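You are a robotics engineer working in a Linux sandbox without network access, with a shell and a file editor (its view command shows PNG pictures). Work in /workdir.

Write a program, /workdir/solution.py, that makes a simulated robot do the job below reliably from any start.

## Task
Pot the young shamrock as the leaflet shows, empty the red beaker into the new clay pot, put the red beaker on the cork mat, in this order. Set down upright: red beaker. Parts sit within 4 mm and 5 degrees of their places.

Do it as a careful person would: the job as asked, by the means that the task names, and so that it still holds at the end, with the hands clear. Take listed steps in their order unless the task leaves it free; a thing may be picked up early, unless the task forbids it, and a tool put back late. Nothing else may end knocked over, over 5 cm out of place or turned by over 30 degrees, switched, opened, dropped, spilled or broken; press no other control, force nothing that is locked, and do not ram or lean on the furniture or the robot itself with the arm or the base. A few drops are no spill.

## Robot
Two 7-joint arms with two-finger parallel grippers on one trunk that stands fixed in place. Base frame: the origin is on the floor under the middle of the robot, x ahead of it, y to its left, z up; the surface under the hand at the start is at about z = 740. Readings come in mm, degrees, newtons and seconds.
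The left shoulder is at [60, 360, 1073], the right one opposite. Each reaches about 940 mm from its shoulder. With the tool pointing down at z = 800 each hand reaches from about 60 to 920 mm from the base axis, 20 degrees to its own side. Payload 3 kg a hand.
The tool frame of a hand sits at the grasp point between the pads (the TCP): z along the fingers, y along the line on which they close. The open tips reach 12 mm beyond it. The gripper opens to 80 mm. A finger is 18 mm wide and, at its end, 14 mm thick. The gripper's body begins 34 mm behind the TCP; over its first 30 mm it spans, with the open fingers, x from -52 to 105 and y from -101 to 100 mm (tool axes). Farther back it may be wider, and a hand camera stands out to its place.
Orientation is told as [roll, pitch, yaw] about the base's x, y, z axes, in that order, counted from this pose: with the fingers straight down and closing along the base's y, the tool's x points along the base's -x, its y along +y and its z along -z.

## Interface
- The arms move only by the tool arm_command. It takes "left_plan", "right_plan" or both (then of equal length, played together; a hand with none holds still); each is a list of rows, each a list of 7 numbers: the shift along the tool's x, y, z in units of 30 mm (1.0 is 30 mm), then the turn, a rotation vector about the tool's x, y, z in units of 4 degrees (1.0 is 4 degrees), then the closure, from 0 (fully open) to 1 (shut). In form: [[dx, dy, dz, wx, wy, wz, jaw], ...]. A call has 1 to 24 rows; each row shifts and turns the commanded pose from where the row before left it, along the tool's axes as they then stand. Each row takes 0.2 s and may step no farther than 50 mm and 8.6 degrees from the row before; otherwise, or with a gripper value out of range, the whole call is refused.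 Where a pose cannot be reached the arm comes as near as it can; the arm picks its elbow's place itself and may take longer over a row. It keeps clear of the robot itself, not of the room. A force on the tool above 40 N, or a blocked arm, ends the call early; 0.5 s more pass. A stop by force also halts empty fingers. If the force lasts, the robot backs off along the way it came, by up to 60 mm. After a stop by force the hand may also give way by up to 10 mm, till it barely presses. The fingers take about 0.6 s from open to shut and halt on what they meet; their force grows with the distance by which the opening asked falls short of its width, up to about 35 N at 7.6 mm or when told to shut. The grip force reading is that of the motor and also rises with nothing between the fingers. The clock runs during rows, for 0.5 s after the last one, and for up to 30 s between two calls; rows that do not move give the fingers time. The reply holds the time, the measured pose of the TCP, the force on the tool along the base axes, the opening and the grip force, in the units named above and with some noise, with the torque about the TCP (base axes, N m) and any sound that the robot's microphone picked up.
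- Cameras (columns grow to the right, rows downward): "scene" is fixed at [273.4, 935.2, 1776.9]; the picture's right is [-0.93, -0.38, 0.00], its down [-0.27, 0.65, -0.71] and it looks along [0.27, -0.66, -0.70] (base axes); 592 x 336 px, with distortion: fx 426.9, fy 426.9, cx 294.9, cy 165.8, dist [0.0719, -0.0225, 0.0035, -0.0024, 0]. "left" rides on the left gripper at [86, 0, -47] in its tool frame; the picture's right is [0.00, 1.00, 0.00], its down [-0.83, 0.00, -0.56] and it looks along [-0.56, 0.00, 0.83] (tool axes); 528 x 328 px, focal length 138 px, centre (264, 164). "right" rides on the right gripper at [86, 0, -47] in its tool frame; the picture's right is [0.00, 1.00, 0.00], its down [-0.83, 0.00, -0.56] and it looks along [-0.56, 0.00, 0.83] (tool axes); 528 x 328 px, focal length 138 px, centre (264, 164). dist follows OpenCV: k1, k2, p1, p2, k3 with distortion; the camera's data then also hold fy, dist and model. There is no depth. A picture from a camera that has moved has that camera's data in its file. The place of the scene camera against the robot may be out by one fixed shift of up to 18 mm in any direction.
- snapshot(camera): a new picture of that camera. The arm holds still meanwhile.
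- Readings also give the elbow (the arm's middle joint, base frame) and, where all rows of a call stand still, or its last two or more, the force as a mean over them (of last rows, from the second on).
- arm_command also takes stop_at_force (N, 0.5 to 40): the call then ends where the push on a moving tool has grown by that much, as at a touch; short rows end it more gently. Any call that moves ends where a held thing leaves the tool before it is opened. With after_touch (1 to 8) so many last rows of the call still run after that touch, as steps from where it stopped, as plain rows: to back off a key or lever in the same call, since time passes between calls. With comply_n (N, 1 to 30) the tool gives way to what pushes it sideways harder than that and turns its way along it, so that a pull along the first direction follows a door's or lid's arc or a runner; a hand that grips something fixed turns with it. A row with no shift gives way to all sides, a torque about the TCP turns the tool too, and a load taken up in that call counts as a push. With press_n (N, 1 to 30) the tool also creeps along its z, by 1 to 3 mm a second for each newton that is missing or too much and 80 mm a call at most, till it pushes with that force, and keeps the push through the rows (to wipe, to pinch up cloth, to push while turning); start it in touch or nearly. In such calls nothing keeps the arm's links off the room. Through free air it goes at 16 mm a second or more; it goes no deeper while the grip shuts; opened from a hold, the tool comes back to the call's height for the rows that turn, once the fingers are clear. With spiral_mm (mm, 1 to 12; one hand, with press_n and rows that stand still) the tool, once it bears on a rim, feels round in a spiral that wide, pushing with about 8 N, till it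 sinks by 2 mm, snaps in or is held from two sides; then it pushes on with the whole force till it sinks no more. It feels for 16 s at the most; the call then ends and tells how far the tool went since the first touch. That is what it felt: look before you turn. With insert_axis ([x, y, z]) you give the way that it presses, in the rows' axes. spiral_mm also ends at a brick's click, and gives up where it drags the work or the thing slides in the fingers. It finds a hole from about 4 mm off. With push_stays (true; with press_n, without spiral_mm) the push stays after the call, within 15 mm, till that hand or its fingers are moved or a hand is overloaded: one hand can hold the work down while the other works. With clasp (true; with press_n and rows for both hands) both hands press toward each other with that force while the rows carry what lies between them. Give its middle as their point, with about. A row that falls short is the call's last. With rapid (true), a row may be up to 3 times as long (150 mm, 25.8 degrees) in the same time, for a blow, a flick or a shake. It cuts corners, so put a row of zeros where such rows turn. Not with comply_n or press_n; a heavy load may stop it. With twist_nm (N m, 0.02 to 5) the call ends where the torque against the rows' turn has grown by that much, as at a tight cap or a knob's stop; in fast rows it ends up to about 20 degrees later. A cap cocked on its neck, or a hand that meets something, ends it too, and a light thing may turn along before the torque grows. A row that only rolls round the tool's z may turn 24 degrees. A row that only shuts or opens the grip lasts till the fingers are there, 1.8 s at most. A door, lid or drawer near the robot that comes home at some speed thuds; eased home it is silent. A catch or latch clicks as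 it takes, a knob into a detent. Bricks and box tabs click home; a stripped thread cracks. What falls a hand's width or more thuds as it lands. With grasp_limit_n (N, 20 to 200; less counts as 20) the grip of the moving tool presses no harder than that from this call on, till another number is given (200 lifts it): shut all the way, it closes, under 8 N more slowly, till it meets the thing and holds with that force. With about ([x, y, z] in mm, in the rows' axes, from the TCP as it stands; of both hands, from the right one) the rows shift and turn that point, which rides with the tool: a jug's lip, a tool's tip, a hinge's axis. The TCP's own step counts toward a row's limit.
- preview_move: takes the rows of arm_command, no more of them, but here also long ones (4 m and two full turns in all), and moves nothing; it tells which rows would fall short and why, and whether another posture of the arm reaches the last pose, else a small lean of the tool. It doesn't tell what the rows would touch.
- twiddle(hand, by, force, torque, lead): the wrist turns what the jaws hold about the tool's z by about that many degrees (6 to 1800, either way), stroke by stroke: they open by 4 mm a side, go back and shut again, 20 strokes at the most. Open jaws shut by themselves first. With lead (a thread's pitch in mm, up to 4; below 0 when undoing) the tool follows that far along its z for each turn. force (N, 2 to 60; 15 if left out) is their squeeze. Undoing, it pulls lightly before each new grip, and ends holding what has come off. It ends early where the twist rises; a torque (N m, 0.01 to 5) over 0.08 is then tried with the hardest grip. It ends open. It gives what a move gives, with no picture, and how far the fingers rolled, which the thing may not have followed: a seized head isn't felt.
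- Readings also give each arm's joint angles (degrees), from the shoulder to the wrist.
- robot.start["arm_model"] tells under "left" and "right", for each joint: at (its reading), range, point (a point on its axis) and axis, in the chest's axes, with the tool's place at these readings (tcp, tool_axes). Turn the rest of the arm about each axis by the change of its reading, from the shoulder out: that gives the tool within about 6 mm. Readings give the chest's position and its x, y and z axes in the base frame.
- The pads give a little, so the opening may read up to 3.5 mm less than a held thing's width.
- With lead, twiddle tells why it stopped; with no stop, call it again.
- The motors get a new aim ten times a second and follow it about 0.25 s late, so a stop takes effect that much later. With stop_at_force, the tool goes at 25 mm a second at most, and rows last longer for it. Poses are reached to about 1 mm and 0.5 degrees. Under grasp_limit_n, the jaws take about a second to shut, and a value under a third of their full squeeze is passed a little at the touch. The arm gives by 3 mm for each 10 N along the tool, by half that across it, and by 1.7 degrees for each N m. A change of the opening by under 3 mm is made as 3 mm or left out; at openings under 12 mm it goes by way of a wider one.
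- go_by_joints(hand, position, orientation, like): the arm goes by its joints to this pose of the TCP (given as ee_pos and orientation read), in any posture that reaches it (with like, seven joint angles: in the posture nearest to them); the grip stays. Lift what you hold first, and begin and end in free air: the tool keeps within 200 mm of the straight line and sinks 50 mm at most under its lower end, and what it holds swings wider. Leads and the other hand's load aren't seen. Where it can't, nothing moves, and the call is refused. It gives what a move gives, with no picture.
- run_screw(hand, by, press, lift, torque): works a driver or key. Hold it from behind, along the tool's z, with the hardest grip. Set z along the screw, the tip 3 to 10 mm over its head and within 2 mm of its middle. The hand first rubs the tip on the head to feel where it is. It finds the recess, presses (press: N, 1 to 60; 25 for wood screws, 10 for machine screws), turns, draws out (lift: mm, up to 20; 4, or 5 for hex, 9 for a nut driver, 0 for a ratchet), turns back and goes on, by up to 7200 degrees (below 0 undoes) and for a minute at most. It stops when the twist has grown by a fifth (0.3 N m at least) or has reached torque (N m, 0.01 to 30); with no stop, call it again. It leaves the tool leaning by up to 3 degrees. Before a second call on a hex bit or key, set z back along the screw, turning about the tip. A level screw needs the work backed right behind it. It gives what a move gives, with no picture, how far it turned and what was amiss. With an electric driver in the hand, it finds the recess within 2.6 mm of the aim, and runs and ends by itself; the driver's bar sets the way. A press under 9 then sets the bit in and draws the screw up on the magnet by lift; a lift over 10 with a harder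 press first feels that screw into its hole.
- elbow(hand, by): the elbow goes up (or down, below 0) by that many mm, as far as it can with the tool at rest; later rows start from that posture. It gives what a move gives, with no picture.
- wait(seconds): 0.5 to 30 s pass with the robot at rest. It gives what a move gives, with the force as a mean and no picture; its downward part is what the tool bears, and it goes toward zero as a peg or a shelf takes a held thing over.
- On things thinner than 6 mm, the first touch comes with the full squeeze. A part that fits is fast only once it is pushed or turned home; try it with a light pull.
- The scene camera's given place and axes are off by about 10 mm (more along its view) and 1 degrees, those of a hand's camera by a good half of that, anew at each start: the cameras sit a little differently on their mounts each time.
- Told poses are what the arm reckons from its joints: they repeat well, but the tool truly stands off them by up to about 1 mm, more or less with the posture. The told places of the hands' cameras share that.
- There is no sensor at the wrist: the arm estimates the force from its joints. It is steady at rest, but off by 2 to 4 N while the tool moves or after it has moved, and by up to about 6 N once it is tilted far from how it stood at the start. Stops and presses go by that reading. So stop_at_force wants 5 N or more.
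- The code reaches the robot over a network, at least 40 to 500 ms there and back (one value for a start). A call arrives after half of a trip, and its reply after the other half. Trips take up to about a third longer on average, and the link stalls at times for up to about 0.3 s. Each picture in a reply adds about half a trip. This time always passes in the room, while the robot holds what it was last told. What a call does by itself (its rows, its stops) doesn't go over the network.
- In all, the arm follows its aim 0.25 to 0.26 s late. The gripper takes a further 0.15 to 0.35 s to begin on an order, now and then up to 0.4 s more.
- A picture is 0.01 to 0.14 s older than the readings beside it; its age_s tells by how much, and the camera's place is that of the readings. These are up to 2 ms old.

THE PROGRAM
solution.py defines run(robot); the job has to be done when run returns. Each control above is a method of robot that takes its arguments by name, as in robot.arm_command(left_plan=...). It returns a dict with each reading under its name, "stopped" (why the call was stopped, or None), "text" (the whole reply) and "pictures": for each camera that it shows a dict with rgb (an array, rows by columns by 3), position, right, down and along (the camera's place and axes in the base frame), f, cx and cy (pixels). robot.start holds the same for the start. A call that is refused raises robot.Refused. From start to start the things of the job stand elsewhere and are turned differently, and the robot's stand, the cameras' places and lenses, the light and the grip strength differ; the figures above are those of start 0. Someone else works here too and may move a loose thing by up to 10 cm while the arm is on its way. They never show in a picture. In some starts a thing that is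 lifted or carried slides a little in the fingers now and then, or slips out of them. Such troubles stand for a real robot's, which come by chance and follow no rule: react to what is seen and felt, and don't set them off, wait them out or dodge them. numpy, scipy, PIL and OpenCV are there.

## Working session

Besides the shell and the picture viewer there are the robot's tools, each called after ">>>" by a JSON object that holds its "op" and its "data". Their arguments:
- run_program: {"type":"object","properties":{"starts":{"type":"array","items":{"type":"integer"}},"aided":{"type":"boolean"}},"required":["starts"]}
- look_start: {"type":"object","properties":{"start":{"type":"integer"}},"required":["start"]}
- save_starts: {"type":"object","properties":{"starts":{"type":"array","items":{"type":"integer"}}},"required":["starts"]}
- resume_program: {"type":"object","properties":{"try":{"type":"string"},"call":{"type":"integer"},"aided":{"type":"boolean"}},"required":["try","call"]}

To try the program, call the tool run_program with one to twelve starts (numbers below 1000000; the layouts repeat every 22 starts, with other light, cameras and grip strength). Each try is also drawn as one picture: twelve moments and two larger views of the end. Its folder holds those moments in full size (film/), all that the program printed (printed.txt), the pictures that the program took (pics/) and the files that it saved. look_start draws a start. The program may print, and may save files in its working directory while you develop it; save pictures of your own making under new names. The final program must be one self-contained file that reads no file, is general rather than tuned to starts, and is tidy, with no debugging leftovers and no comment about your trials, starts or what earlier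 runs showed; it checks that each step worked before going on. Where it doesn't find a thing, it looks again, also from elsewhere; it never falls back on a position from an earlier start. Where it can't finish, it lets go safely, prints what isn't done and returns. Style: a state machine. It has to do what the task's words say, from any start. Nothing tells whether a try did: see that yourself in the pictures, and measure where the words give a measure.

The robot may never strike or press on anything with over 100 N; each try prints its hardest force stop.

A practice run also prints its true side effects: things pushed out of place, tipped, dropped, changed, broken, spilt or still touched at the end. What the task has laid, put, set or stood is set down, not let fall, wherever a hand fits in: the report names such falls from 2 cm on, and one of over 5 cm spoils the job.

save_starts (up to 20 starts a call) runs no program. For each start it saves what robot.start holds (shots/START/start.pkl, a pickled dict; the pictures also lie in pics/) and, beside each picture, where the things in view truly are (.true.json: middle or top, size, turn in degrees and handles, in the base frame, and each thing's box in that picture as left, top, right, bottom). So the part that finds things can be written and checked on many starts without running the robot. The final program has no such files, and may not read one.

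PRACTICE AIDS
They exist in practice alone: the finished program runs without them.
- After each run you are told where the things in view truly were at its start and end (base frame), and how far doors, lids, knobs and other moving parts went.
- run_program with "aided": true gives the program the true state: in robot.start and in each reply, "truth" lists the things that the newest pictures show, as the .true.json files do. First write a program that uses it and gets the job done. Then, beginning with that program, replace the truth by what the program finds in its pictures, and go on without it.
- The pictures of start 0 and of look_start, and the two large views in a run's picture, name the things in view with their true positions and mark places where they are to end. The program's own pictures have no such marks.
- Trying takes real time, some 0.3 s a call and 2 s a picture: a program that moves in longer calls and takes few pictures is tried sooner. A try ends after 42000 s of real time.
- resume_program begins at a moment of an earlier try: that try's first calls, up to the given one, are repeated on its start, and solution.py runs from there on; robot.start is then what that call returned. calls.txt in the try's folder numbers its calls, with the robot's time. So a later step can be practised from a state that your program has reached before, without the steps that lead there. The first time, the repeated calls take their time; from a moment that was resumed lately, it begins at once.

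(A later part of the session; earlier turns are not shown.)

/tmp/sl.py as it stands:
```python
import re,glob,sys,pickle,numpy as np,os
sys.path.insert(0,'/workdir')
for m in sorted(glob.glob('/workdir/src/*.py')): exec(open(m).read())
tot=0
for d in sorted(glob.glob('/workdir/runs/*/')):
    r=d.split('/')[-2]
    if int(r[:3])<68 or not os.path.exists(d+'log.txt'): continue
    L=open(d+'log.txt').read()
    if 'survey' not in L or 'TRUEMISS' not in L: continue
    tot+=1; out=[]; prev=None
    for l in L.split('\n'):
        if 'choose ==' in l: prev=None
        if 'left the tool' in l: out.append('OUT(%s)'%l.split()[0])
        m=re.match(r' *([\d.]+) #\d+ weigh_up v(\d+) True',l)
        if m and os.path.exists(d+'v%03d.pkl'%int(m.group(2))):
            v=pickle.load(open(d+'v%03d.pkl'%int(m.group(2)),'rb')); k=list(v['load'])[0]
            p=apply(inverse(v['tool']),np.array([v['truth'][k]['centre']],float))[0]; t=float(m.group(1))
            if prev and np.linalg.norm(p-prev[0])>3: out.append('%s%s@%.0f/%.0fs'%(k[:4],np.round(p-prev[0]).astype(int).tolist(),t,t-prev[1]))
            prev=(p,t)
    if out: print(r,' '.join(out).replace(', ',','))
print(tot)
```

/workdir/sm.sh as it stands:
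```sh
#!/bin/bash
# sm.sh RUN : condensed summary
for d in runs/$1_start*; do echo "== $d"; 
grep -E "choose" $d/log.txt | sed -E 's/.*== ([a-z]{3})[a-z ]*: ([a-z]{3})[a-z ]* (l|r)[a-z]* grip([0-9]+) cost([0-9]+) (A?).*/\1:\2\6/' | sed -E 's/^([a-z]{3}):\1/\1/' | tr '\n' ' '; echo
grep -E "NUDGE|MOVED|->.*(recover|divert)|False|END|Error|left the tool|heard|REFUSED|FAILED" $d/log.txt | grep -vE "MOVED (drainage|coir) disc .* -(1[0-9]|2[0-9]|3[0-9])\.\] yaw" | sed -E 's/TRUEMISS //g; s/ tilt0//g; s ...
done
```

>>> {"op": "run_program", "data": {"starts": [313,317,322,323], "aided": true}}

```text
start 313: the program ran to its end; ended at 871 s after 377 calls; force stops 0; side effects: none; picture: runs/112_start313/film.png
truly, at the start (base frame, mm): wooden pot stand middle [825.0, -74.0, 750.0], turned -103.0 degrees; yellow name label middle [618.0, -177.0, 769.0], turned -101.0 degrees; glazed saucer middle [604.0, 239.0, 753.0], turned -179.0 degrees; new clay pot middle [765.0, 288.0, 783.0], turned 89.0 degrees; drainage disc middle [590.0, 386.0, 746.0], turned -158.0 degrees; coir disc middle [742.0, 449.0, 747.0], turned -146.0 degrees; young shamrock middle [622.0, -1.0, 763.0], turned 142.0 degrees; red beaker middle [863.0, -316.0, 810.0], turned 91.0 degrees; cork mat top [653.0, -369.0, 745.0], turned -50.0 degrees; cork mat middle [653.0, -369.0, 743.0], turned -50.0 degrees; little label block middle [618.0, -177.0, 750.0], turned -101.0 degrees; third young leaf tuft middle [637.0, -22.0, 838.0], turned to 0.0 degrees (shut -45.0, open 60.0); second young leaf tuft middle [605.0, -23.0, 834.0], turned to 0.0 degrees (shut -45.0, open 60.0); fifth young leaf tuft middle [624.0, 27.0, 834.0], turned to 0.0 degrees (shut -45.0, open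 60.0); fourth young leaf tuft middle [648.0, 6.0, 836.0], turned to 0.0 degrees (shut -45.0, open 60.0); first young leaf tuft middle [595.0, 10.0, 830.0], turned to 0.0 degrees (shut -45.0, open 60.0)
truly, at the end (base frame, mm): wooden pot stand middle [801.0, -89.0, 750.0], turned -103.0 degrees; yellow name label middle [716.0, -69.0, 769.0], turned -103.0 degrees; glazed saucer middle [818.0, -92.0, 759.0], turned 105.0 degrees; new clay pot middle [818.0, -92.0, 795.0], turned 59.0 degrees; young shamrock middle [817.0, -90.0, 807.0], turned 148.0 degrees; red beaker middle [652.0, -369.0, 816.0], turned 55.0 degrees; cork mat top [653.0, -369.0, 745.0], turned -50.0 degrees
truly, parts that move: third young leaf tuft turns from -45 (shut) to 60 (open) degrees: 0 at the start, 0 to 0 on the way, -0 at the end; second young leaf tuft turns from -45 (shut) to 60 (open) degrees: 0 at the start, -18.5 to 0 on the way, -0.6 at the end; fifth young leaf tuft turns from -45 (shut) to 60 (open) degrees: 0 at the start, -31.1 to 0 on the way, -0.7 at the end; fourth young leaf tuft turns from -45 (shut) to 60 (open) degrees: 0 at the start, 0 to 0.1 on the way, 0 at the end; first young leaf tuft turns from -45 (shut) to 60 (open) degrees: 0 at the start, -6.4 to 0 on the way, -0.6 at the end

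start 317: the program ran to its end; ended at 702 s after 352 calls; force stops 0; side effects: none; picture: runs/112_start317/film.png
truly, at the start (base frame, mm): wooden pot stand middle [608.0, 9.0, 750.0], turned -2.0 degrees; yellow name label middle [612.0, -154.0, 769.0], turned -101.0 degrees; glazed saucer middle [620.0, 215.0, 753.0], turned -87.0 degrees; new clay pot middle [828.0, 218.0, 783.0], turned -86.0 degrees; drainage disc middle [716.0, 345.0, 746.0], turned -166.0 degrees; coir disc middle [884.0, 352.0, 747.0], turned 17.0 degrees; young shamrock middle [746.0, 82.0, 763.0], turned -90.0 degrees; red beaker middle [750.0, -309.0, 810.0], turned -45.0 degrees; cork mat top [611.0, -377.0, 745.0], turned -118.0 degrees; fourth young leaf tuft middle [725.0, 98.0, 836.0], turned to 0.0 degrees (shut -45.0, open 60.0); third young leaf tuft middle [753.0, 107.0, 838.0], turned to 0.0 degrees (shut -45.0, open 60.0); fifth young leaf tuft middle [723.0, 67.0, 834.0], turned to 0.0 degrees (shut -45.0, open 60.0); second young leaf tuft middle [774.0, 82.0, 834.0], turned to 0.0 degrees (shut -45.0, open 60.0); first young leaf tuft middle [754.0, 54.0, 830.0], turned to 0.0 degrees (shut -45.0, open 60.0); little label block middle [612.0, -154.0, 750.0], turned -101.0 degrees; cork mat middle [611.0, -377.0, 743.0], turned -118.0 degrees
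truly, at the end (base frame, mm): wooden pot stand middle [608.0, 9.0, 750.0], turned -2.0 degrees; yellow name label middle [605.0, -77.0, 769.0], turned -2.0 degrees; glazed saucer middle [609.0, 25.0, 759.0], turned -91.0 degrees; new clay pot middle [608.0, 26.0, 795.0], turned -134.0 degrees; coir disc middle [606.0, 25.0, 777.0], turned -22.0 degrees; young shamrock middle [607.0, 26.0, 807.0], turned -39.0 degrees; red beaker middle [611.0, -377.0, 816.0], turned 152.0 degrees; cork mat middle [611.0, -377.0, 743.0], turned -118.0 degrees
truly, parts that move: fourth young leaf tuft turns from -45 (shut) to 60 (open) degrees: 0 at the start, -0.7 to 0.2 on the way, -0.7 at the end; third young leaf tuft turns from -45 (shut) to 60 (open) degrees: 0 at the start, 0 to 0.2 on the way, 0.1 at the end; fifth young leaf tuft turns from -45 (shut) to 60 (open) degrees: 0 at the start, -28.9 to 0 on the way, -0.4 at the end; second young leaf tuft turns from -45 (shut) to 60 (open) degrees: 0 at the start, -18.5 to 0 on the way, -0.4 at the end; first young leaf tuft turns from -45 (shut) to 60 (open) degrees: 0 at the start, -5.7 to 0 on the way, -0.5 at the end

start 322: the program ran to its end; ended at 827 s after 470 calls; force stops 0; side effects: none; picture: runs/112_start322/film.png
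truly, at the start (base frame, mm): wooden pot stand middle [766.0, -48.0, 750.0], turned -84.0 degrees; yellow name label middle [688.0, -228.0, 769.0], turned -119.0 degrees; glazed saucer middle [612.0, 168.0, 753.0], turned -167.0 degrees; new clay pot middle [809.0, 149.0, 783.0], turned -88.0 degrees; drainage disc middle [611.0, 332.0, 746.0], turned 127.0 degrees; coir disc middle [836.0, 313.0, 747.0], turned 22.0 degrees; young shamrock middle [822.0, -199.0, 763.0], turned 78.0 degrees; red beaker middle [800.0, -322.0, 810.0], turned 32.0 degrees; cork mat top [642.0, -393.0, 745.0], turned -178.0 degrees; cork mat middle [642.0, -393.0, 743.0], turned -178.0 degrees; third young leaf tuft middle [809.0, -222.0, 838.0], turned to 0.0 degrees (shut -45.0, open 60.0); second young leaf tuft middle [795.0, -194.0, 834.0], turned to 0.0 degrees (shut -45.0, open 60.0)
truly, at the end (base frame, mm): wooden pot stand middle [766.0, -48.0, 750.0], turned -84.0 degrees; yellow name label middle [679.0, -58.0, 769.0], turned -83.0 degrees; glazed saucer middle [781.0, -47.0, 759.0], turned -176.0 degrees; new clay pot middle [782.0, -47.0, 795.0], turned -101.0 degrees; young shamrock middle [782.0, -47.0, 807.0], turned 83.0 degrees; red beaker middle [643.0, -393.0, 816.0], turned 25.0 degrees; cork mat top [642.0, -393.0, 745.0], turned -178.0 degrees; cork mat middle [642.0, -393.0, 743.0], turned -178.0 degrees
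truly, parts that move: third young leaf tuft turns from -45 (shut) to 60 (open) degrees: 0 at the start, -0.9 to 0 on the way, -0.7 at the end; second young leaf tuft turns from -45 (shut) to 60 (open) degrees: 0 at the start, -20.9 to 0 on the way, -0.4 at the end; first young leaf tuft turns from -45 (shut) to 60 (open) degrees: 0 at the start, -1.3 to 3.4 on the way, -0.4 at the end; fifth young leaf tuft turns from -45 (shut) to 60 (open) degrees: 0 at the start, -39.9 to 0 on the way, -0.5 at the end; fourth young leaf tuft turns from -45 (shut) to 60 (open) degrees: 0 at the start, -12 to 0 on the way, -0 at the end

start 323: the program ran to its end; ended at 901 s after 399 calls; force stops 0; side effects: none; picture: runs/112_start323/film.png
truly, at the start (base frame, mm): wooden pot stand middle [812.0, -83.0, 750.0], turned -110.0 degrees; yellow name label middle [609.0, -144.0, 769.0], turned -70.0 degrees; glazed saucer middle [604.0, 166.0, 753.0], turned 111.0 degrees; new clay pot middle [829.0, 148.0, 783.0], turned -73.0 degrees; drainage disc middle [755.0, 321.0, 746.0], turned 152.0 degrees; coir disc middle [630.0, 383.0, 747.0], turned 109.0 degrees; young shamrock middle [803.0, -316.0, 763.0], turned 89.0 degrees; red beaker middle [762.0, -402.0, 810.0], turned 75.0 degrees; cork mat top [651.0, -374.0, 745.0], turned -86.0 degrees; second young leaf tuft middle [775.0, -316.0, 834.0], turned to 0.0 degrees (shut -45.0, open 60.0); third young leaf tuft middle [795.0, -341.0, 838.0], turned to 0.0 degrees (shut -45.0, open 60.0); first young leaf tuft middle [795.0, -288.0, 830.0], turned to 0.0 degrees (shut -45.0, open 60.0); fourth young leaf tuft middle [824.0, -333.0, 836.0], turned to 0.0 degrees (shut -45.0, open 60.0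); fifth young leaf tuft middle [826.0, -301.0, 834.0], turned to 0.0 degrees (shut -45.0, open 60.0); cork mat middle [651.0, -374.0, 743.0], turned -86.0 degrees; little label block middle [609.0, -144.0, 750.0], turned -70.0 degrees
truly, at the end (base frame, mm): wooden pot stand middle [785.0, -98.0, 750.0], turned -109.0 degrees; yellow name label middle [704.0, -68.0, 769.0], turned -109.0 degrees; glazed saucer middle [800.0, -104.0, 759.0], turned 63.0 degrees; new clay pot middle [800.0, -102.0, 795.0], turned -76.0 degrees; young shamrock middle [800.0, -102.0, 807.0], turned 137.0 degrees; red beaker middle [652.0, -374.0, 816.0], turned 80.0 degrees; cork mat top [651.0, -374.0, 745.0], turned -86.0 degrees; cork mat middle [651.0, -374.0, 743.0], turned -86.0 degrees
truly, parts that move: second young leaf tuft turns from -45 (shut) to 60 (open) degrees: 0 at the start, -18.3 to 0 on the way, -0.7 at the end; third young leaf tuft turns from -45 (shut) to 60 (open) degrees: 0 at the start, 0 to 0 on the way, 0 at the end; first young leaf tuft turns from -45 (shut) to 60 (open) degrees: 0 at the start, -5 to 0 on the way, -0.7 at the end; fourth young leaf tuft turns from -45 (shut) to 60 (open) degrees: 0 at the start, 0 to 0 on the way, 0 at the end; fifth young leaf tuft turns from -45 (shut) to 60 (open) degrees: 0 at the start, -28.5 to 0 on the way, -0.6 at the end
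```

```bash
cd /workdir; sed -i 's/NUDGE|MOVED|/NUDGE|DABS [2-9]|MOVED|/' sm.sh; ./sm.sh 112; python3 /tmp/sl.py | grep ^112; grep -h SEEN runs/112_*/log.txt | grep -E "disc" | sed 's/TRUEMISS//' | cut -c1-100
```

```text
== runs/112_start313
sau:staA sau pot draA dra dra coiA coi sha sha lab soi:bea 
316.1 #134    STOP arm_command stopped in row 15 (right hand): the held thing left the tool; the commanded pose is now th
316.1 #134    TEXT heard heard: thud [30. 49. -5. 73.  4. 54. -0.]
316.1 #134 carry -> recover 
325.5 #139 examine v41 drainage disc False s0.39/3600 
638.1 #288 DABS 3 [ 0.4 -1.5] tilt 1
870.4 #377 END todo [] [] sauc (-0.9,1.2) z746 pot (-0.9,1.2) z752 drai (-1.0,-2.9) z759 coir (-2.8,0.8) z771 sham (-2.6,-0.2) z784 labe (-0.4,0.2) z747 beak (-0.6,-0.8) z746
== runs/112_start317
sau pot dra coi coi:lab coi:lab sha sha lab soi:bea 
261.8 #140 NUDGE coir disc (-4.6,0.9) z771 > (-4.6,0.9) z771 way 4.3 az -4 divert (-0.6,1.0) z752
321.9 #175 NUDGE coir disc (-4.6,0.9) z771 > (-2.6,-0.1) z771 way 3.5 az -8 divert (-0.6,1.0) z752
367.0 #205    STOP arm_command stopped in row 6 (right hand): the held thing left the tool; the commanded pose is now the
367.0 #205 carry -> recover 
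450.9 #256 DABS 2 [0.2 2.5] tilt 1
701.7 #352 END todo [] [] sauc (0.4,0.0) z746 pot (-0.6,1.0) z752 drai (-1.6,1.0) z759 coir (-2.6,-0.1) z771 sham (-1.6,1.0) z784 labe (0.0,1.4) z747 beak (0.0,0.0) z746
== runs/112_start322
sau sau pot dra dra coi coi coi:lab coi:lab sha:beaA sha sha lab soi:bea bea 
 69.8 #30    MOVED saucer [612.0, 168.0, 753.0] [ 24. -50.   1.] yaw 1.0 tilt 0 arm_command tcp [-75.  44. 142.] -> [-75.  44.  52.]
 69.8 #31 confirm v12 saucer False s0.04/223 
 69.8 #31 approach -> recover 
163.1 #90    STOP arm_command stopped in row 11 (left hand): the held thing left the tool; the commanded pose is now the
163.1 #90 carry -> recover 
168.5 #95 examine v32 drainage disc False s0.45/3600 
246.7 #139    STOP arm_command stopped in row 6 (left hand): the held thing left the tool; the commanded pose is now the 
246.7 #139 carry -> recover 
254.8 #144 examine v45 coir disc False s0.10/101 
325.9 #189    MOVED coir disc [781.0, -47.0, 777.0] [-4. -1.  0.] yaw 0.0 tilt 0 arm_command tcp [14.  2. 46.] -> [ 9.  1. 46.]
329.6 #191 NUDGE coir disc (0.8,1.0) z771 > (1.1,-5.1) z771 way 4.1 az -89 divert (0.7,0.0) z752
388.8 #224    MOVED coir disc [777.0, -48.0, 777.0] [4. 1. 0.] yaw 0.0 tilt 0 arm_command tcp [-11.  -1.  46.] -> [-6.  0. 47.]
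392.9 #226 NUDGE coir disc (1.1,-5.1) z771 > (0.6,-1.0) z771 way 5.7 az 89 divert (0.7,0.0) z752
577.0 #344 DABS 2 [0.4 2.1] tilt 2
729.5 #410 carry -> divert 
827.1 #470 END todo [] [] sauc (0.6,-1.0) z746 pot (0.7,0.0) z752 drai (1.7,-0.1) z759 coir (1.7,-0.1) z771 sham (0.7,0.0) z784 labe (0.9,-0.1) z747 beak (-1.0,0.0) z746
== runs/112_start323
sau:staA sau sau pot draA dra coiA coi sha sha sha lab soi:bea 
109.3 #48    MOVED saucer [604.0, 166.0, 753.0] [31. 88.  1.] yaw 1.0 tilt 0 arm_command tcp [-77.  44. 142.] -> [-76.  44.  53.]
109.3 #49 confirm v18 saucer False s0.04/222 
109.3 #49 approach -> recover 
900.6 #399 END todo [] [] sauc (0.8,0.1) z746 pot (-1.1,-0.5) z752 drai (1.1,-0.8) z759 coir (-0.2,-0.2) z771 sham (-1.1,-0.5) z784 labe (-2.0,1.1) z747 beak (0.1,1.0) z746
112_start313 sauc[0,-2,4]@144/6s OUT(316.1)
112_start317 OUT(367.0)
112_start322 sauc[0,3,5]@97/4s OUT(163.1) OUT(246.7) labe[1,0,3]@333/14s
387.4 #170 SEEN drainage disc 2.4 seen (-0.5,-2.6)  (-1.0,-2.9) z759 tilt0 yaw -103
505.6 #220 SEEN coir disc 1.7 seen (-1.1,-0.0)  (-1.7,0.0) z771 tilt0 yaw -103
174.7 #91 SEEN drainage disc 1.1 seen (-1.8,0.4)  (-1.6,1.0) z759 tilt0 yaw -2
222.9 #118 SEEN coir disc 3.0 seen (-4.1,0.4)  (-4.6,0.9) z771 tilt0 yaw -2
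286.2 #155 SEEN coir disc 2.5 seen (-3.8,0.4)  (-4.6,0.9) z771 tilt0 yaw -2
345.9 #190 SEEN coir disc 0.9 seen (-2.1,0.2)  (-2.6,-0.1) z771 tilt0 yaw -2
223.7 #126 SEEN drainage disc 1.1 seen (1.2,-0.5)  (1.6,-1.1) z759 tilt0 yaw -84
297.7 #170 SEEN coir disc 2.6 seen (0.1,1.7)  (0.8,1.0) z771 tilt0 yaw -84
350.4 #205 SEEN coir disc 4.4 seen (0.3,-5.0)  (1.1,-5.1) z771 tilt0 yaw -84
425.3 #242 SEEN coir disc 0.5 seen (0.9,-0.9)  (0.6,-1.0) z771 tilt0 yaw -84
307.9 #140 SEEN drainage disc 1.6 seen (1.2,-1.6)  (0.5,-2.1) z759 tilt0 yaw -109
411.5 #185 SEEN coir disc 1.0 seen (-0.3,-0.6)  (-1.1,-0.5) z771 tilt0 yaw -109
```

>>> {"op": "run_program", "data": {"starts": [324,325,326,327,328,329], "aided": true}}

```text
start 324: the program ran to its end; ended at 1108 s after 634 calls; force stops 0; side effects: none; picture: runs/113_start324/film.png
truly, at the start (base frame, mm): wooden pot stand middle [788.0, -122.0, 750.0], turned -96.0 degrees; yellow name label middle [641.0, -301.0, 769.0], turned -118.0 degrees; glazed saucer middle [627.0, 153.0, 753.0], turned 59.0 degrees; new clay pot middle [835.0, 89.0, 783.0], turned -17.0 degrees; drainage disc middle [599.0, 313.0, 746.0], turned -96.0 degrees; coir disc middle [852.0, 261.0, 747.0], turned -57.0 degrees; young shamrock middle [611.0, -178.0, 763.0], turned -173.0 degrees; red beaker middle [862.0, -295.0, 810.0], turned -178.0 degrees; cork mat top [736.0, -460.0, 745.0], turned -151.0 degrees; second young leaf tuft middle [615.0, -205.0, 834.0], turned to 0.0 degrees (shut -45.0, open 60.0); first young leaf tuft middle [584.0, -189.0, 830.0], turned to 0.0 degrees (shut -45.0, open 60.0); third young leaf tuft middle [637.0, -182.0, 838.0], turned to 0.0 degrees (shut -45.0, open 60.0);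 fifth young leaf tuft middle [593.0, -157.0, 834.0], turned to 0.0 degrees (shut -45.0, open 60.0); fourth young leaf tuft middle [625.0, -155.0, 836.0], turned to 0.0 degrees (shut -45.0, open 60.0)
truly, at the end (base frame, mm): wooden pot stand middle [788.0, -122.0, 750.0], turned -96.0 degrees; yellow name label middle [701.0, -111.0, 769.0], turned -97.0 degrees; glazed saucer middle [806.0, -123.0, 759.0], turned 38.0 degrees; new clay pot middle [805.0, -123.0, 795.0], turned 11.0 degrees; young shamrock middle [805.0, -123.0, 807.0], turned 139.0 degrees; red beaker middle [737.0, -461.0, 816.0], turned 46.0 degrees; cork mat top [736.0, -460.0, 745.0], turned -151.0 degrees
truly, parts that move: second young leaf tuft turns from -45 (shut) to 60 (open) degrees: 0 at the start, -16.8 to 0 on the way, -0.6 at the end; first young leaf tuft turns from -45 (shut) to 60 (open) degrees: 0 at the start, -3.4 to 1.8 on the way, -0.6 at the end; third young leaf tuft turns from -45 (shut) to 60 (open) degrees: 0 at the start, -0.1 to 0 on the way, -0 at the end; fifth young leaf tuft turns from -45 (shut) to 60 (open) degrees: 0 at the start, -40.9 to 0 on the way, -0.7 at the end; fourth young leaf tuft turns from -45 (shut) to 60 (open) degrees: 0 at the start, -0.1 to 0 on the way, -0 at the end

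start 325: the program ran to its end; ended at 599 s after 312 calls; force stops 0; side effects: none; picture: runs/113_start325/film.png
truly, at the start (base frame, mm): wooden pot stand middle [769.0, -23.0, 750.0], turned -91.0 degrees; yellow name label middle [627.0, -185.0, 769.0], turned -111.0 degrees; glazed saucer middle [648.0, 228.0, 753.0], turned -1.0 degrees; new clay pot middle [867.0, 312.0, 783.0], turned 82.0 degrees; drainage disc middle [642.0, 467.0, 746.0], turned -122.0 degrees; coir disc middle [774.0, 154.0, 747.0], turned -65.0 degrees; young shamrock middle [823.0, -156.0, 763.0], turned -2.0 degrees; red beaker middle [572.0, -20.0, 810.0], turned -14.0 degrees; cork mat top [729.0, -318.0, 745.0], turned 124.0 degrees; fourth young leaf tuft middle [807.0, -177.0, 836.0], turned to 0.0 degrees (shut -45.0, open 60.0); third young leaf tuft middle [799.0, -148.0, 838.0], turned to 0.0 degrees (shut -45.0, open 60.0); fifth young leaf tuft middle [838.0, -179.0, 834.0], turned to 0.0 degrees (shut -45.0, open 60.0); second young leaf tuft middle [824.0, -128.0, 834.0], turned to 0.0 degrees (shut -45.0, open 60.0); little label block middle [627.0, -185.0, 750.0], turned -111.0 degrees; first young leaf tuft middle [852.0, -149.0, 830.0], turned to 0.0 degrees (shut -45.0, open 60.0); cork mat middle [729.0, -318.0, 743.0], turned 124.0 degrees
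truly, at the end (base frame, mm): wooden pot stand middle [769.0, -23.0, 750.0], turned -91.0 degrees; yellow name label middle [681.0, -22.0, 769.0], turned -91.0 degrees; glazed saucer middle [785.0, -22.0, 759.0], turned -34.0 degrees; new clay pot middle [785.0, -24.0, 795.0], turned 63.0 degrees; young shamrock middle [785.0, -22.0, 807.0], turned 0.0 degrees; red beaker middle [730.0, -317.0, 816.0], turned -25.0 degrees; cork mat top [729.0, -318.0, 745.0], turned 124.0 degrees
truly, parts that move: fourth young leaf tuft turns from -45 (shut) to 60 (open) degrees: 0 at the start, -12.2 to 0 on the way, -0.4 at the end; third young leaf tuft turns from -45 (shut) to 60 (open) degrees: 0 at the start, -1.1 to 0 on the way, -0.3 at the end; fifth young leaf tuft turns from -45 (shut) to 60 (open) degrees: 0 at the start, 0 to 0 on the way, -0 at the end; second young leaf tuft turns from -45 (shut) to 60 (open) degrees: 0 at the start, -21.4 to 0 on the way, -0.7 at the end; first young leaf tuft turns from -45 (shut) to 60 (open) degrees: 0 at the start, 0 to 0.7 on the way, 0.5 at the end

start 326: the program ran to its end; ended at 684 s after 361 calls; force stops 0; side effects: none; picture: runs/113_start326/film.png
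truly, at the start (base frame, mm): wooden pot stand middle [814.0, -247.0, 750.0], turned -133.0 degrees; yellow name label middle [640.0, -245.0, 769.0], turned -90.0 degrees; glazed saucer middle [633.0, 99.0, 753.0], turned -139.0 degrees; new clay pot middle [841.0, 67.0, 783.0], turned 111.0 degrees; drainage disc middle [772.0, 415.0, 746.0], turned -7.0 degrees; coir disc middle [633.0, 260.0, 747.0], turned 78.0 degrees; young shamrock middle [563.0, -259.0, 763.0], turned -8.0 degrees; red beaker middle [588.0, -89.0, 810.0], turned -42.0 degrees; cork mat top [605.0, -371.0, 745.0], turned -87.0 degrees; fifth young leaf tuft middle [576.0, -284.0, 834.0], turned to 0.0 degrees (shut -45.0, open 60.0); fourth young leaf tuft middle [545.0, -279.0, 836.0], turned to 0.0 degrees (shut -45.0, open 60.0); first young leaf tuft middle [592.0, -255.0, 830.0], turned to 0.0 degrees (shut -45.0, open 60.0); third young leaf tuft middle [540.0, -249.0, 838.0], turned to 0.0 degrees (shut -45.0, open 60.0); second young leaf tuft middle [566.0, -232.0, 834.0], turned to 0.0 degrees (shut -45.0, open 60.0); little label block middle [640.0, -245.0, 750.0], turned -90.0 degrees; cork mat middle [605.0, -371.0, 743.0], turned -87.0 degrees
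truly, at the end (base frame, mm): wooden pot stand middle [814.0, -247.0, 750.0], turned -133.0 degrees; yellow name label middle [750.0, -188.0, 769.0], turned -133.0 degrees; glazed saucer middle [825.0, -257.0, 759.0], turned -167.0 degrees; new clay pot middle [825.0, -257.0, 795.0], turned 127.0 degrees; drainage disc middle [825.0, -258.0, 765.0], turned -110.0 degrees; young shamrock middle [825.0, -257.0, 807.0], turned -90.0 degrees; red beaker middle [605.0, -372.0, 816.0], turned -69.0 degrees; cork mat top [605.0, -371.0, 745.0], turned -87.0 degrees; cork mat middle [605.0, -371.0, 743.0], turned -87.0 degrees
truly, parts that move: fifth young leaf tuft turns from -45 (shut) to 60 (open) degrees: 0 at the start, -31.8 to 0 on the way, -0.7 at the end; fourth young leaf tuft turns from -45 (shut) to 60 (open) degrees: 0 at the start, 0 to 0 on the way, 0 at the end; first young leaf tuft turns from -45 (shut) to 60 (open) degrees: 0 at the start, -7.1 to 0 on the way, -0.6 at the end; third young leaf tuft turns from -45 (shut) to 60 (open) degrees: 0 at the start, 0 to 0 on the way, 0 at the end; second young leaf tuft turns from -45 (shut) to 60 (open) degrees: 0 at the start, -19.1 to 0 on the way, -0.6 at the end

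start 327: the program ran to its end; ended at 1826 s after 755 calls; force stops 0; side effects: none; picture: runs/113_start327/film.png
truly, at the start (base frame, mm): wooden pot stand middle [766.0, 30.0, 750.0], turned -2.0 degrees; yellow name label middle [616.0, -68.0, 769.0], turned -73.0 degrees; glazed saucer middle [581.0, 285.0, 753.0], turned -114.0 degrees; new clay pot middle [802.0, 271.0, 783.0], turned -66.0 degrees; drainage disc middle [566.0, 469.0, 746.0], turned 144.0 degrees; coir disc middle [919.0, 421.0, 747.0], turned 4.0 degrees; young shamrock middle [877.0, -241.0, 763.0], turned 70.0 degrees; red beaker middle [754.0, -204.0, 810.0], turned -40.0 degrees; cork mat top [777.0, -384.0, 745.0], turned -10.0 degrees; second young leaf tuft middle [851.0, -232.0, 834.0], turned to 0.0 degrees (shut -45.0, open 60.0); third young leaf tuft middle [861.0, -262.0, 838.0], turned to 0.0 degrees (shut -45.0, open 60.0); first young leaf tuft middle [879.0, -212.0, 830.0], turned to 0.0 degrees (shut -45.0, open 60.0); fourth young leaf tuft middle [891.0, -263.0, 836.0], turned to 0.0 degrees (shut -45.0, open 60.0)
truly, at the end (base frame, mm): wooden pot stand middle [766.0, 30.0, 750.0], turned -2.0 degrees; yellow name label middle [763.0, -57.0, 769.0], turned -2.0 degrees; glazed saucer middle [768.0, 46.0, 759.0], turned -146.0 degrees; new clay pot middle [767.0, 47.0, 795.0], turned -83.0 degrees; young shamrock middle [767.0, 44.0, 807.0], turned 97.0 degrees; red beaker middle [778.0, -382.0, 816.0], turned -20.0 degrees; cork mat top [777.0, -384.0, 745.0], turned -10.0 degrees
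truly, parts that move: second young leaf tuft turns from -45 (shut) to 60 (open) degrees: 0 at the start, -21.4 to 0 on the way, -0.4 at the end; third young leaf tuft turns from -45 (shut) to 60 (open) degrees: 0 at the start, -1.7 to 1 on the way, -0.7 at the end; first young leaf tuft turns from -45 (shut) to 60 (open) degrees: 0 at the start, -0.6 to 0 on the way, -0.2 at the end; fourth young leaf tuft turns from -45 (shut) to 60 (open) degrees: 0 at the start, -12.6 to 0 on the way, -0.2 at the end; fifth young leaf tuft turns from -45 (shut) to 60 (open) degrees: 0 at the start, 0 to 0.2 on the way, 0 at the end

start 328: the program ran to its end; ended at 906 s after 394 calls; force stops 0; side effects: none; picture: runs/113_start328/film.png
truly, at the start (base frame, mm): wooden pot stand middle [770.0, 21.0, 750.0], turned 105.0 degrees; yellow name label middle [630.0, -148.0, 769.0], turned -67.0 degrees; glazed saucer middle [631.0, 238.0, 753.0], turned 103.0 degrees; new clay pot middle [842.0, 262.0, 783.0], turned -101.0 degrees; drainage disc middle [567.0, 405.0, 746.0], turned 18.0 degrees; coir disc middle [696.0, 391.0, 747.0], turned -16.0 degrees; young shamrock middle [827.0, -150.0, 763.0], turned 113.0 degrees; red beaker middle [718.0, -236.0, 810.0], turned 0.0 degrees; cork mat top [608.0, -316.0, 745.0], turned -79.0 degrees; second young leaf tuft middle [801.0, -162.0, 834.0], turned to 0.0 degrees (shut -45.0, open 60.0); third young leaf tuft middle [829.0, -176.0, 838.0], turned to 0.0 degrees (shut -45.0, open 60.0); first young leaf tuft middle [808.0, -127.0, 830.0], turned to 0.0 degrees (shut -45.0, open 60.0); fourth young leaf tuft middle [853.0, -157.0, 836.0], turned to 0.0 degrees (shut -45.0, open 60.0); fifth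 young leaf tuft middle [841.0, -128.0, 834.0], turned to 0.0 degrees (shut -45.0, open 60.0); little label block middle [630.0, -148.0, 750.0], turned -67.0 degrees; cork mat middle [608.0, -316.0, 743.0], turned -79.0 degrees
truly, at the end (base frame, mm): wooden pot stand middle [732.0, 41.0, 750.0], turned 131.0 degrees; yellow name label middle [798.0, 98.0, 769.0], turned 131.0 degrees; glazed saucer middle [720.0, 29.0, 759.0], turned 70.0 degrees; new clay pot middle [719.0, 30.0, 795.0], turned -90.0 degrees; coir disc middle [720.0, 30.0, 777.0], turned -44.0 degrees; young shamrock middle [719.0, 31.0, 807.0], turned 152.0 degrees; red beaker middle [609.0, -317.0, 816.0], turned -64.0 degrees; cork mat top [608.0, -316.0, 745.0], turned -79.0 degrees; cork mat middle [608.0, -316.0, 743.0], turned -79.0 degrees
truly, parts that move: second young leaf tuft turns from -45 (shut) to 60 (open) degrees: 0 at the start, -18.2 to 0 on the way, -0.4 at the end; third young leaf tuft turns from -45 (shut) to 60 (open) degrees: 0 at the start, 0 to 0 on the way, -0 at the end; first young leaf tuft turns from -45 (shut) to 60 (open) degrees: 0 at the start, -5.6 to 0 on the way, -0.5 at the end; fourth young leaf tuft turns from -45 (shut) to 60 (open) degrees: 0 at the start, -0.1 to 0 on the way, -0 at the end; fifth young leaf tuft turns from -45 (shut) to 60 (open) degrees: 0 at the start, -28.2 to 0 on the way, -0.6 at the end

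start 329: the program ran to its end; ended at 537 s after 258 calls; force stops 0; side effects: none; picture: runs/113_start329/film.png
truly, at the start (base frame, mm): wooden pot stand middle [764.0, -71.0, 750.0], turned -89.0 degrees; yellow name label middle [631.0, -218.0, 769.0], turned -63.0 degrees; glazed saucer middle [657.0, 156.0, 753.0], turned -86.0 degrees; new clay pot middle [839.0, 196.0, 783.0], turned -105.0 degrees; drainage disc middle [592.0, 296.0, 746.0], turned 154.0 degrees; coir disc middle [905.0, 375.0, 747.0], turned -97.0 degrees; young shamrock middle [779.0, -325.0, 763.0], turned -88.0 degrees; red beaker middle [744.0, -236.0, 810.0], turned -176.0 degrees; cork mat top [597.0, -356.0, 745.0], turned 6.0 degrees; fourth young leaf tuft middle [757.0, -310.0, 836.0], turned to 0.0 degrees (shut -45.0, open 60.0); fifth young leaf tuft middle [757.0, -341.0, 834.0], turned to 0.0 degrees (shut -45.0, open 60.0); third young leaf tuft middle [786.0, -300.0, 838.0], turned to 0.0 degrees (shut -45.0, open 60.0); first young leaf tuft middle [788.0, -353.0, 830.0], turned to 0.0 degrees (shut -45.0, open 60.0); second young leaf tuft middle [807.0, -323.0, 834.0], turned to 0.0 degrees (shut -45.0, open 60.0); little label block middle [631.0, -218.0, 750.0], turned -63.0 degrees; cork mat middle [597.0, -356.0, 743.0], turned 6.0 degrees
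truly, at the end (base frame, mm): wooden pot stand middle [764.0, -71.0, 750.0], turned -89.0 degrees; yellow name label middle [676.0, -72.0, 769.0], turned -89.0 degrees; glazed saucer middle [779.0, -72.0, 759.0], turned -116.0 degrees; new clay pot middle [779.0, -71.0, 795.0], turned -120.0 degrees; young shamrock middle [780.0, -69.0, 807.0], turned -85.0 degrees; red beaker middle [599.0, -357.0, 816.0], turned 41.0 degrees; cork mat top [597.0, -356.0, 745.0], turned 6.0 degrees; cork mat middle [597.0, -356.0, 743.0], turned 6.0 degrees
truly, parts that move: fourth young leaf tuft turns from -45 (shut) to 60 (open) degrees: 0 at the start, -0.1 to 0 on the way, -0.1 at the end; fifth young leaf tuft turns from -45 (shut) to 60 (open) degrees: 0 at the start, -29.7 to 0 on the way, -0.6 at the end; third young leaf tuft turns from -45 (shut) to 60 (open) degrees: 0 at the start, -0.7 to 0 on the way, -0.7 at the end; first young leaf tuft turns from -45 (shut) to 60 (open) degrees: 0 at the start, -0.9 to 0 on the way, -0.5 at the end; second young leaf tuft turns from -45 (shut) to 60 (open) degrees: 0 at the start, -17.6 to 0 on the way, -0.5 at the end
```

```bash
cd /workdir; ./sm.sh 113 160; python3 /tmp/sl.py | grep ^113
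```

```text
== runs/113_start324
sau pot pot pot pot pot pot dra dra dra coiA coi sha sha sha sha sha lab soi:bea 
149.2 #87 confirm v29 pot False s0.49/244 
149.2 #87 approach -> recover 
160.2 #94 confirm v32 pot False s0.46/243 
160.2 #94 approach -> recover 
293.8 #192    MOVED pot [806.0, -123.0, 802.0] [-3.  0. -3.] yaw -1.0 tilt 4 arm_command tcp [-55.  37.  39.] -> [-56.  37.  39.]
377.1 #251 confirm v74 drainage disc False s0.31/3600 
377.1 #251 approach -> recover 
403.9 #263 confirm v78 drainage disc False s0.40/3600 
403.9 #263 approach -> recover 
445.3 #283 confirm v85 pot False s0.42/212 
452.9 #287 confirm v87 pot False s0.50/232 
631.5 #388 confirm v115 pot False s0.54/201 
659.7 #407 confirm v120 pot False s0.54/201 
740.4 #460    MOVED shamrock [802.0, -123.0, 811.0] [ 0. -3.  0.] yaw -1.0 tilt 4 arm_command tcp [-16.   2.  79.] -> [-17.   2.  77.]
850.2 #527 DABS 2 [0.4 2.1] tilt 2
1108.1 #634 END todo [] [] sauc (-0.9,2.0) z746 pot (-0.8,1.0) z752 drai (-2.5,-2.2) z759 coir (1.2,1.2) z771 sham (-0.8,1.0) z784 labe (-1.8,-0.2) z747 beak (-
== runs/113_start325
sau pot dra coi sha sha lab:beaA lab soi:bea 
599.3 #312 END todo [] [] sauc (-1.3,-0.0) z746 pot (0.7,0.0) z752 drai (0.7,0.0) z759 coir (-1.3,-1.0) z771 sham (-1.3,-0.0) z784 labe (0.5,-0.5) z747 beak (0.
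== runs/113_start326
sau sau pot draA dra dra:lab coi sha lab:beaA lab soi:bea 
 65.1 #30    MOVED saucer [633.0, 99.0, 753.0] [-26.  62.   1.] yaw 0.0 tilt 0 arm_command tcp [-77.  44. 142.] -> [-77.  44.  51.]
 65.1 #31 confirm v12 saucer False s0.04/224 
 65.1 #31 approach -> recover 
286.3 #151    MOVED drainage disc [824.0, -255.0, 765.0] [ 1. -3.  0.] yaw 0.0 tilt 0 arm_command tcp [-2. 10. 42.] -> [-2.  6. 44.]
290.8 #153 NUDGE drainage disc (-1.0,-3.2) z759 > (0.5,-0.5) z759 way 3.5 az 56 divert (-0.2,-1.1) z752
684.2 #361 END todo [] [] sauc (-0.2,-1.1) z746 pot (-0.2,-1.1) z752 drai (0.5,-0.5) z759 coir (0.5,-0.5) z771 sham (-0.2,-1.1) z784 labe (0.5,0.5) z747 beak (1
== runs/113_start327
sau pot dra coi coi:lab coi:lab sha:beaA sha lab:beaA lab soi:bea soi:bea soi:bea bea 
265.7 #133    MOVED coir disc [767.0, 39.0, 777.0] [0. 5. 0.] yaw 0.0 tilt 0 arm_command tcp [  0. -10.  50.] -> [-0. -4. 50.]
270.2 #135 NUDGE coir disc (0.7,-7.0) z771 > (0.5,-2.0) z771 way 6.0 az 98 divert (0.4,1.0) z752
332.2 #169 NUDGE coir disc (0.5,-2.0) z771 > (-0.5,-1.0) z771 way 4.2 az 101 divert (0.4,1.0) z752
715.6 #359    MOVED shamrock [767.0, 46.0, 807.0] [ 0. -4.  0.] yaw -3.0 tilt 0 arm_command tcp [-107.   56.  100.] -> [  4. 119. 105.]
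870.5 #406 carry -> divert 
879.0 #411    MOVED beaker [562.0, 182.0, 812.0] [-9.  3. -2.] yaw 4.0 tilt 0 arm_command tcp [ -3.  -4. -23.] -> [ -3.  -4. -23.]
880.4 #412    MOVED beaker [553.0, 185.0, 810.0] [ 4. -5.  0.] yaw -1.0 tilt 0 arm_command tcp [  6.  -7. -21.] -> [  6.  -7. -21.]
1113.7 #495 carry -> divert 
1122.3 #500    MOVED beaker [562.0, 182.0, 819.0] [-6. 12. -8.] yaw 20.0 tilt 1 arm_command tcp [ -4.  -4. -26.] -> [ -4.  -4. -26.]
1123.5 #501    MOVED beaker [556.0, 194.0, 811.0] [ 6. -8. -1.] yaw 1.0 tilt 0 arm_command tcp [  2. -16. -18.] -> [  2. -16. -18.]
1713.7 #693 carry -> divert 
1804.7 #745 travel FAILED 
1826.3 #755 END todo [] [] sauc (1.4,0.1) z746 pot (0.4,1.0) z752 drai (0.4,0.0) z759 coir (1.5,-1.9) z771 sham (0.5,-2.0) z784 labe (0.0,0.4) z747 beak (0.6,2.
== runs/113_start328
sau:staA sau:staA sau pot dra coi sha lab:beaA lab soi:bea soi:bea 
 92.4 #35    STOP arm_command stopped in row 5 (right hand): the held thing left the tool; the commanded pose is now the
 92.4 #35 grasp open 0.0 -> recover intool [ 2.4  0.7 24.1] 
705.0 #309 carry -> divert 
714.0 #314    MOVED beaker [582.0, 201.0, 811.0] [-8. 11. -1.] yaw -14.0 tilt 0 arm_command tcp [-4. -0. -9.] -> [ -4.  -1. -10.]
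715.4 #315    MOVED beaker [574.0, 212.0, 810.0] [-1. -9.  0.] yaw -2.0 tilt 0 arm_command tcp [  4. -12.  -9.] -> [  4. -12.  -9.]
862.8 #373    MOVED beaker [611.0, -318.0, 817.0] [-2.  3. -1.] yaw 0.0 tilt 1 arm_command tcp [ -3.   1. -15.] -> [ -4.   1. -16.]
905.6 #394 END todo [] [] sauc (-1.2,0.9) z746 pot (0.2,1.0) z752 drai (1.5,2.5) z759 coir (-0.4,0.3) z771 sham (1.0,0.4) z784 labe (-0.3,0.3) z747 beak (1.2,0.
== runs/113_start329
sau pot dra coi sha lab soi:bea 
536.4 #258 END todo [] [] sauc (1.3,-1.0) z746 pot (0.3,-1.0) z752 drai (0.2,-2.0) z759 coir (-1.8,-2.0) z771 sham (-1.7,0.0) z784 labe (-0.5,-0.5) z747 beak (1
113_start327 labe[0,-1,6]@257/6s beak[5,1,0]@704/15s beak[3,0,0]@824/14s beak[5,0,-1]@870/14s beak[4,0,-1]@1100/6s beak[6,-1,0]@1114/14s
113_start328 OUT(92.4) beak[4,0,1]@857/6s
```

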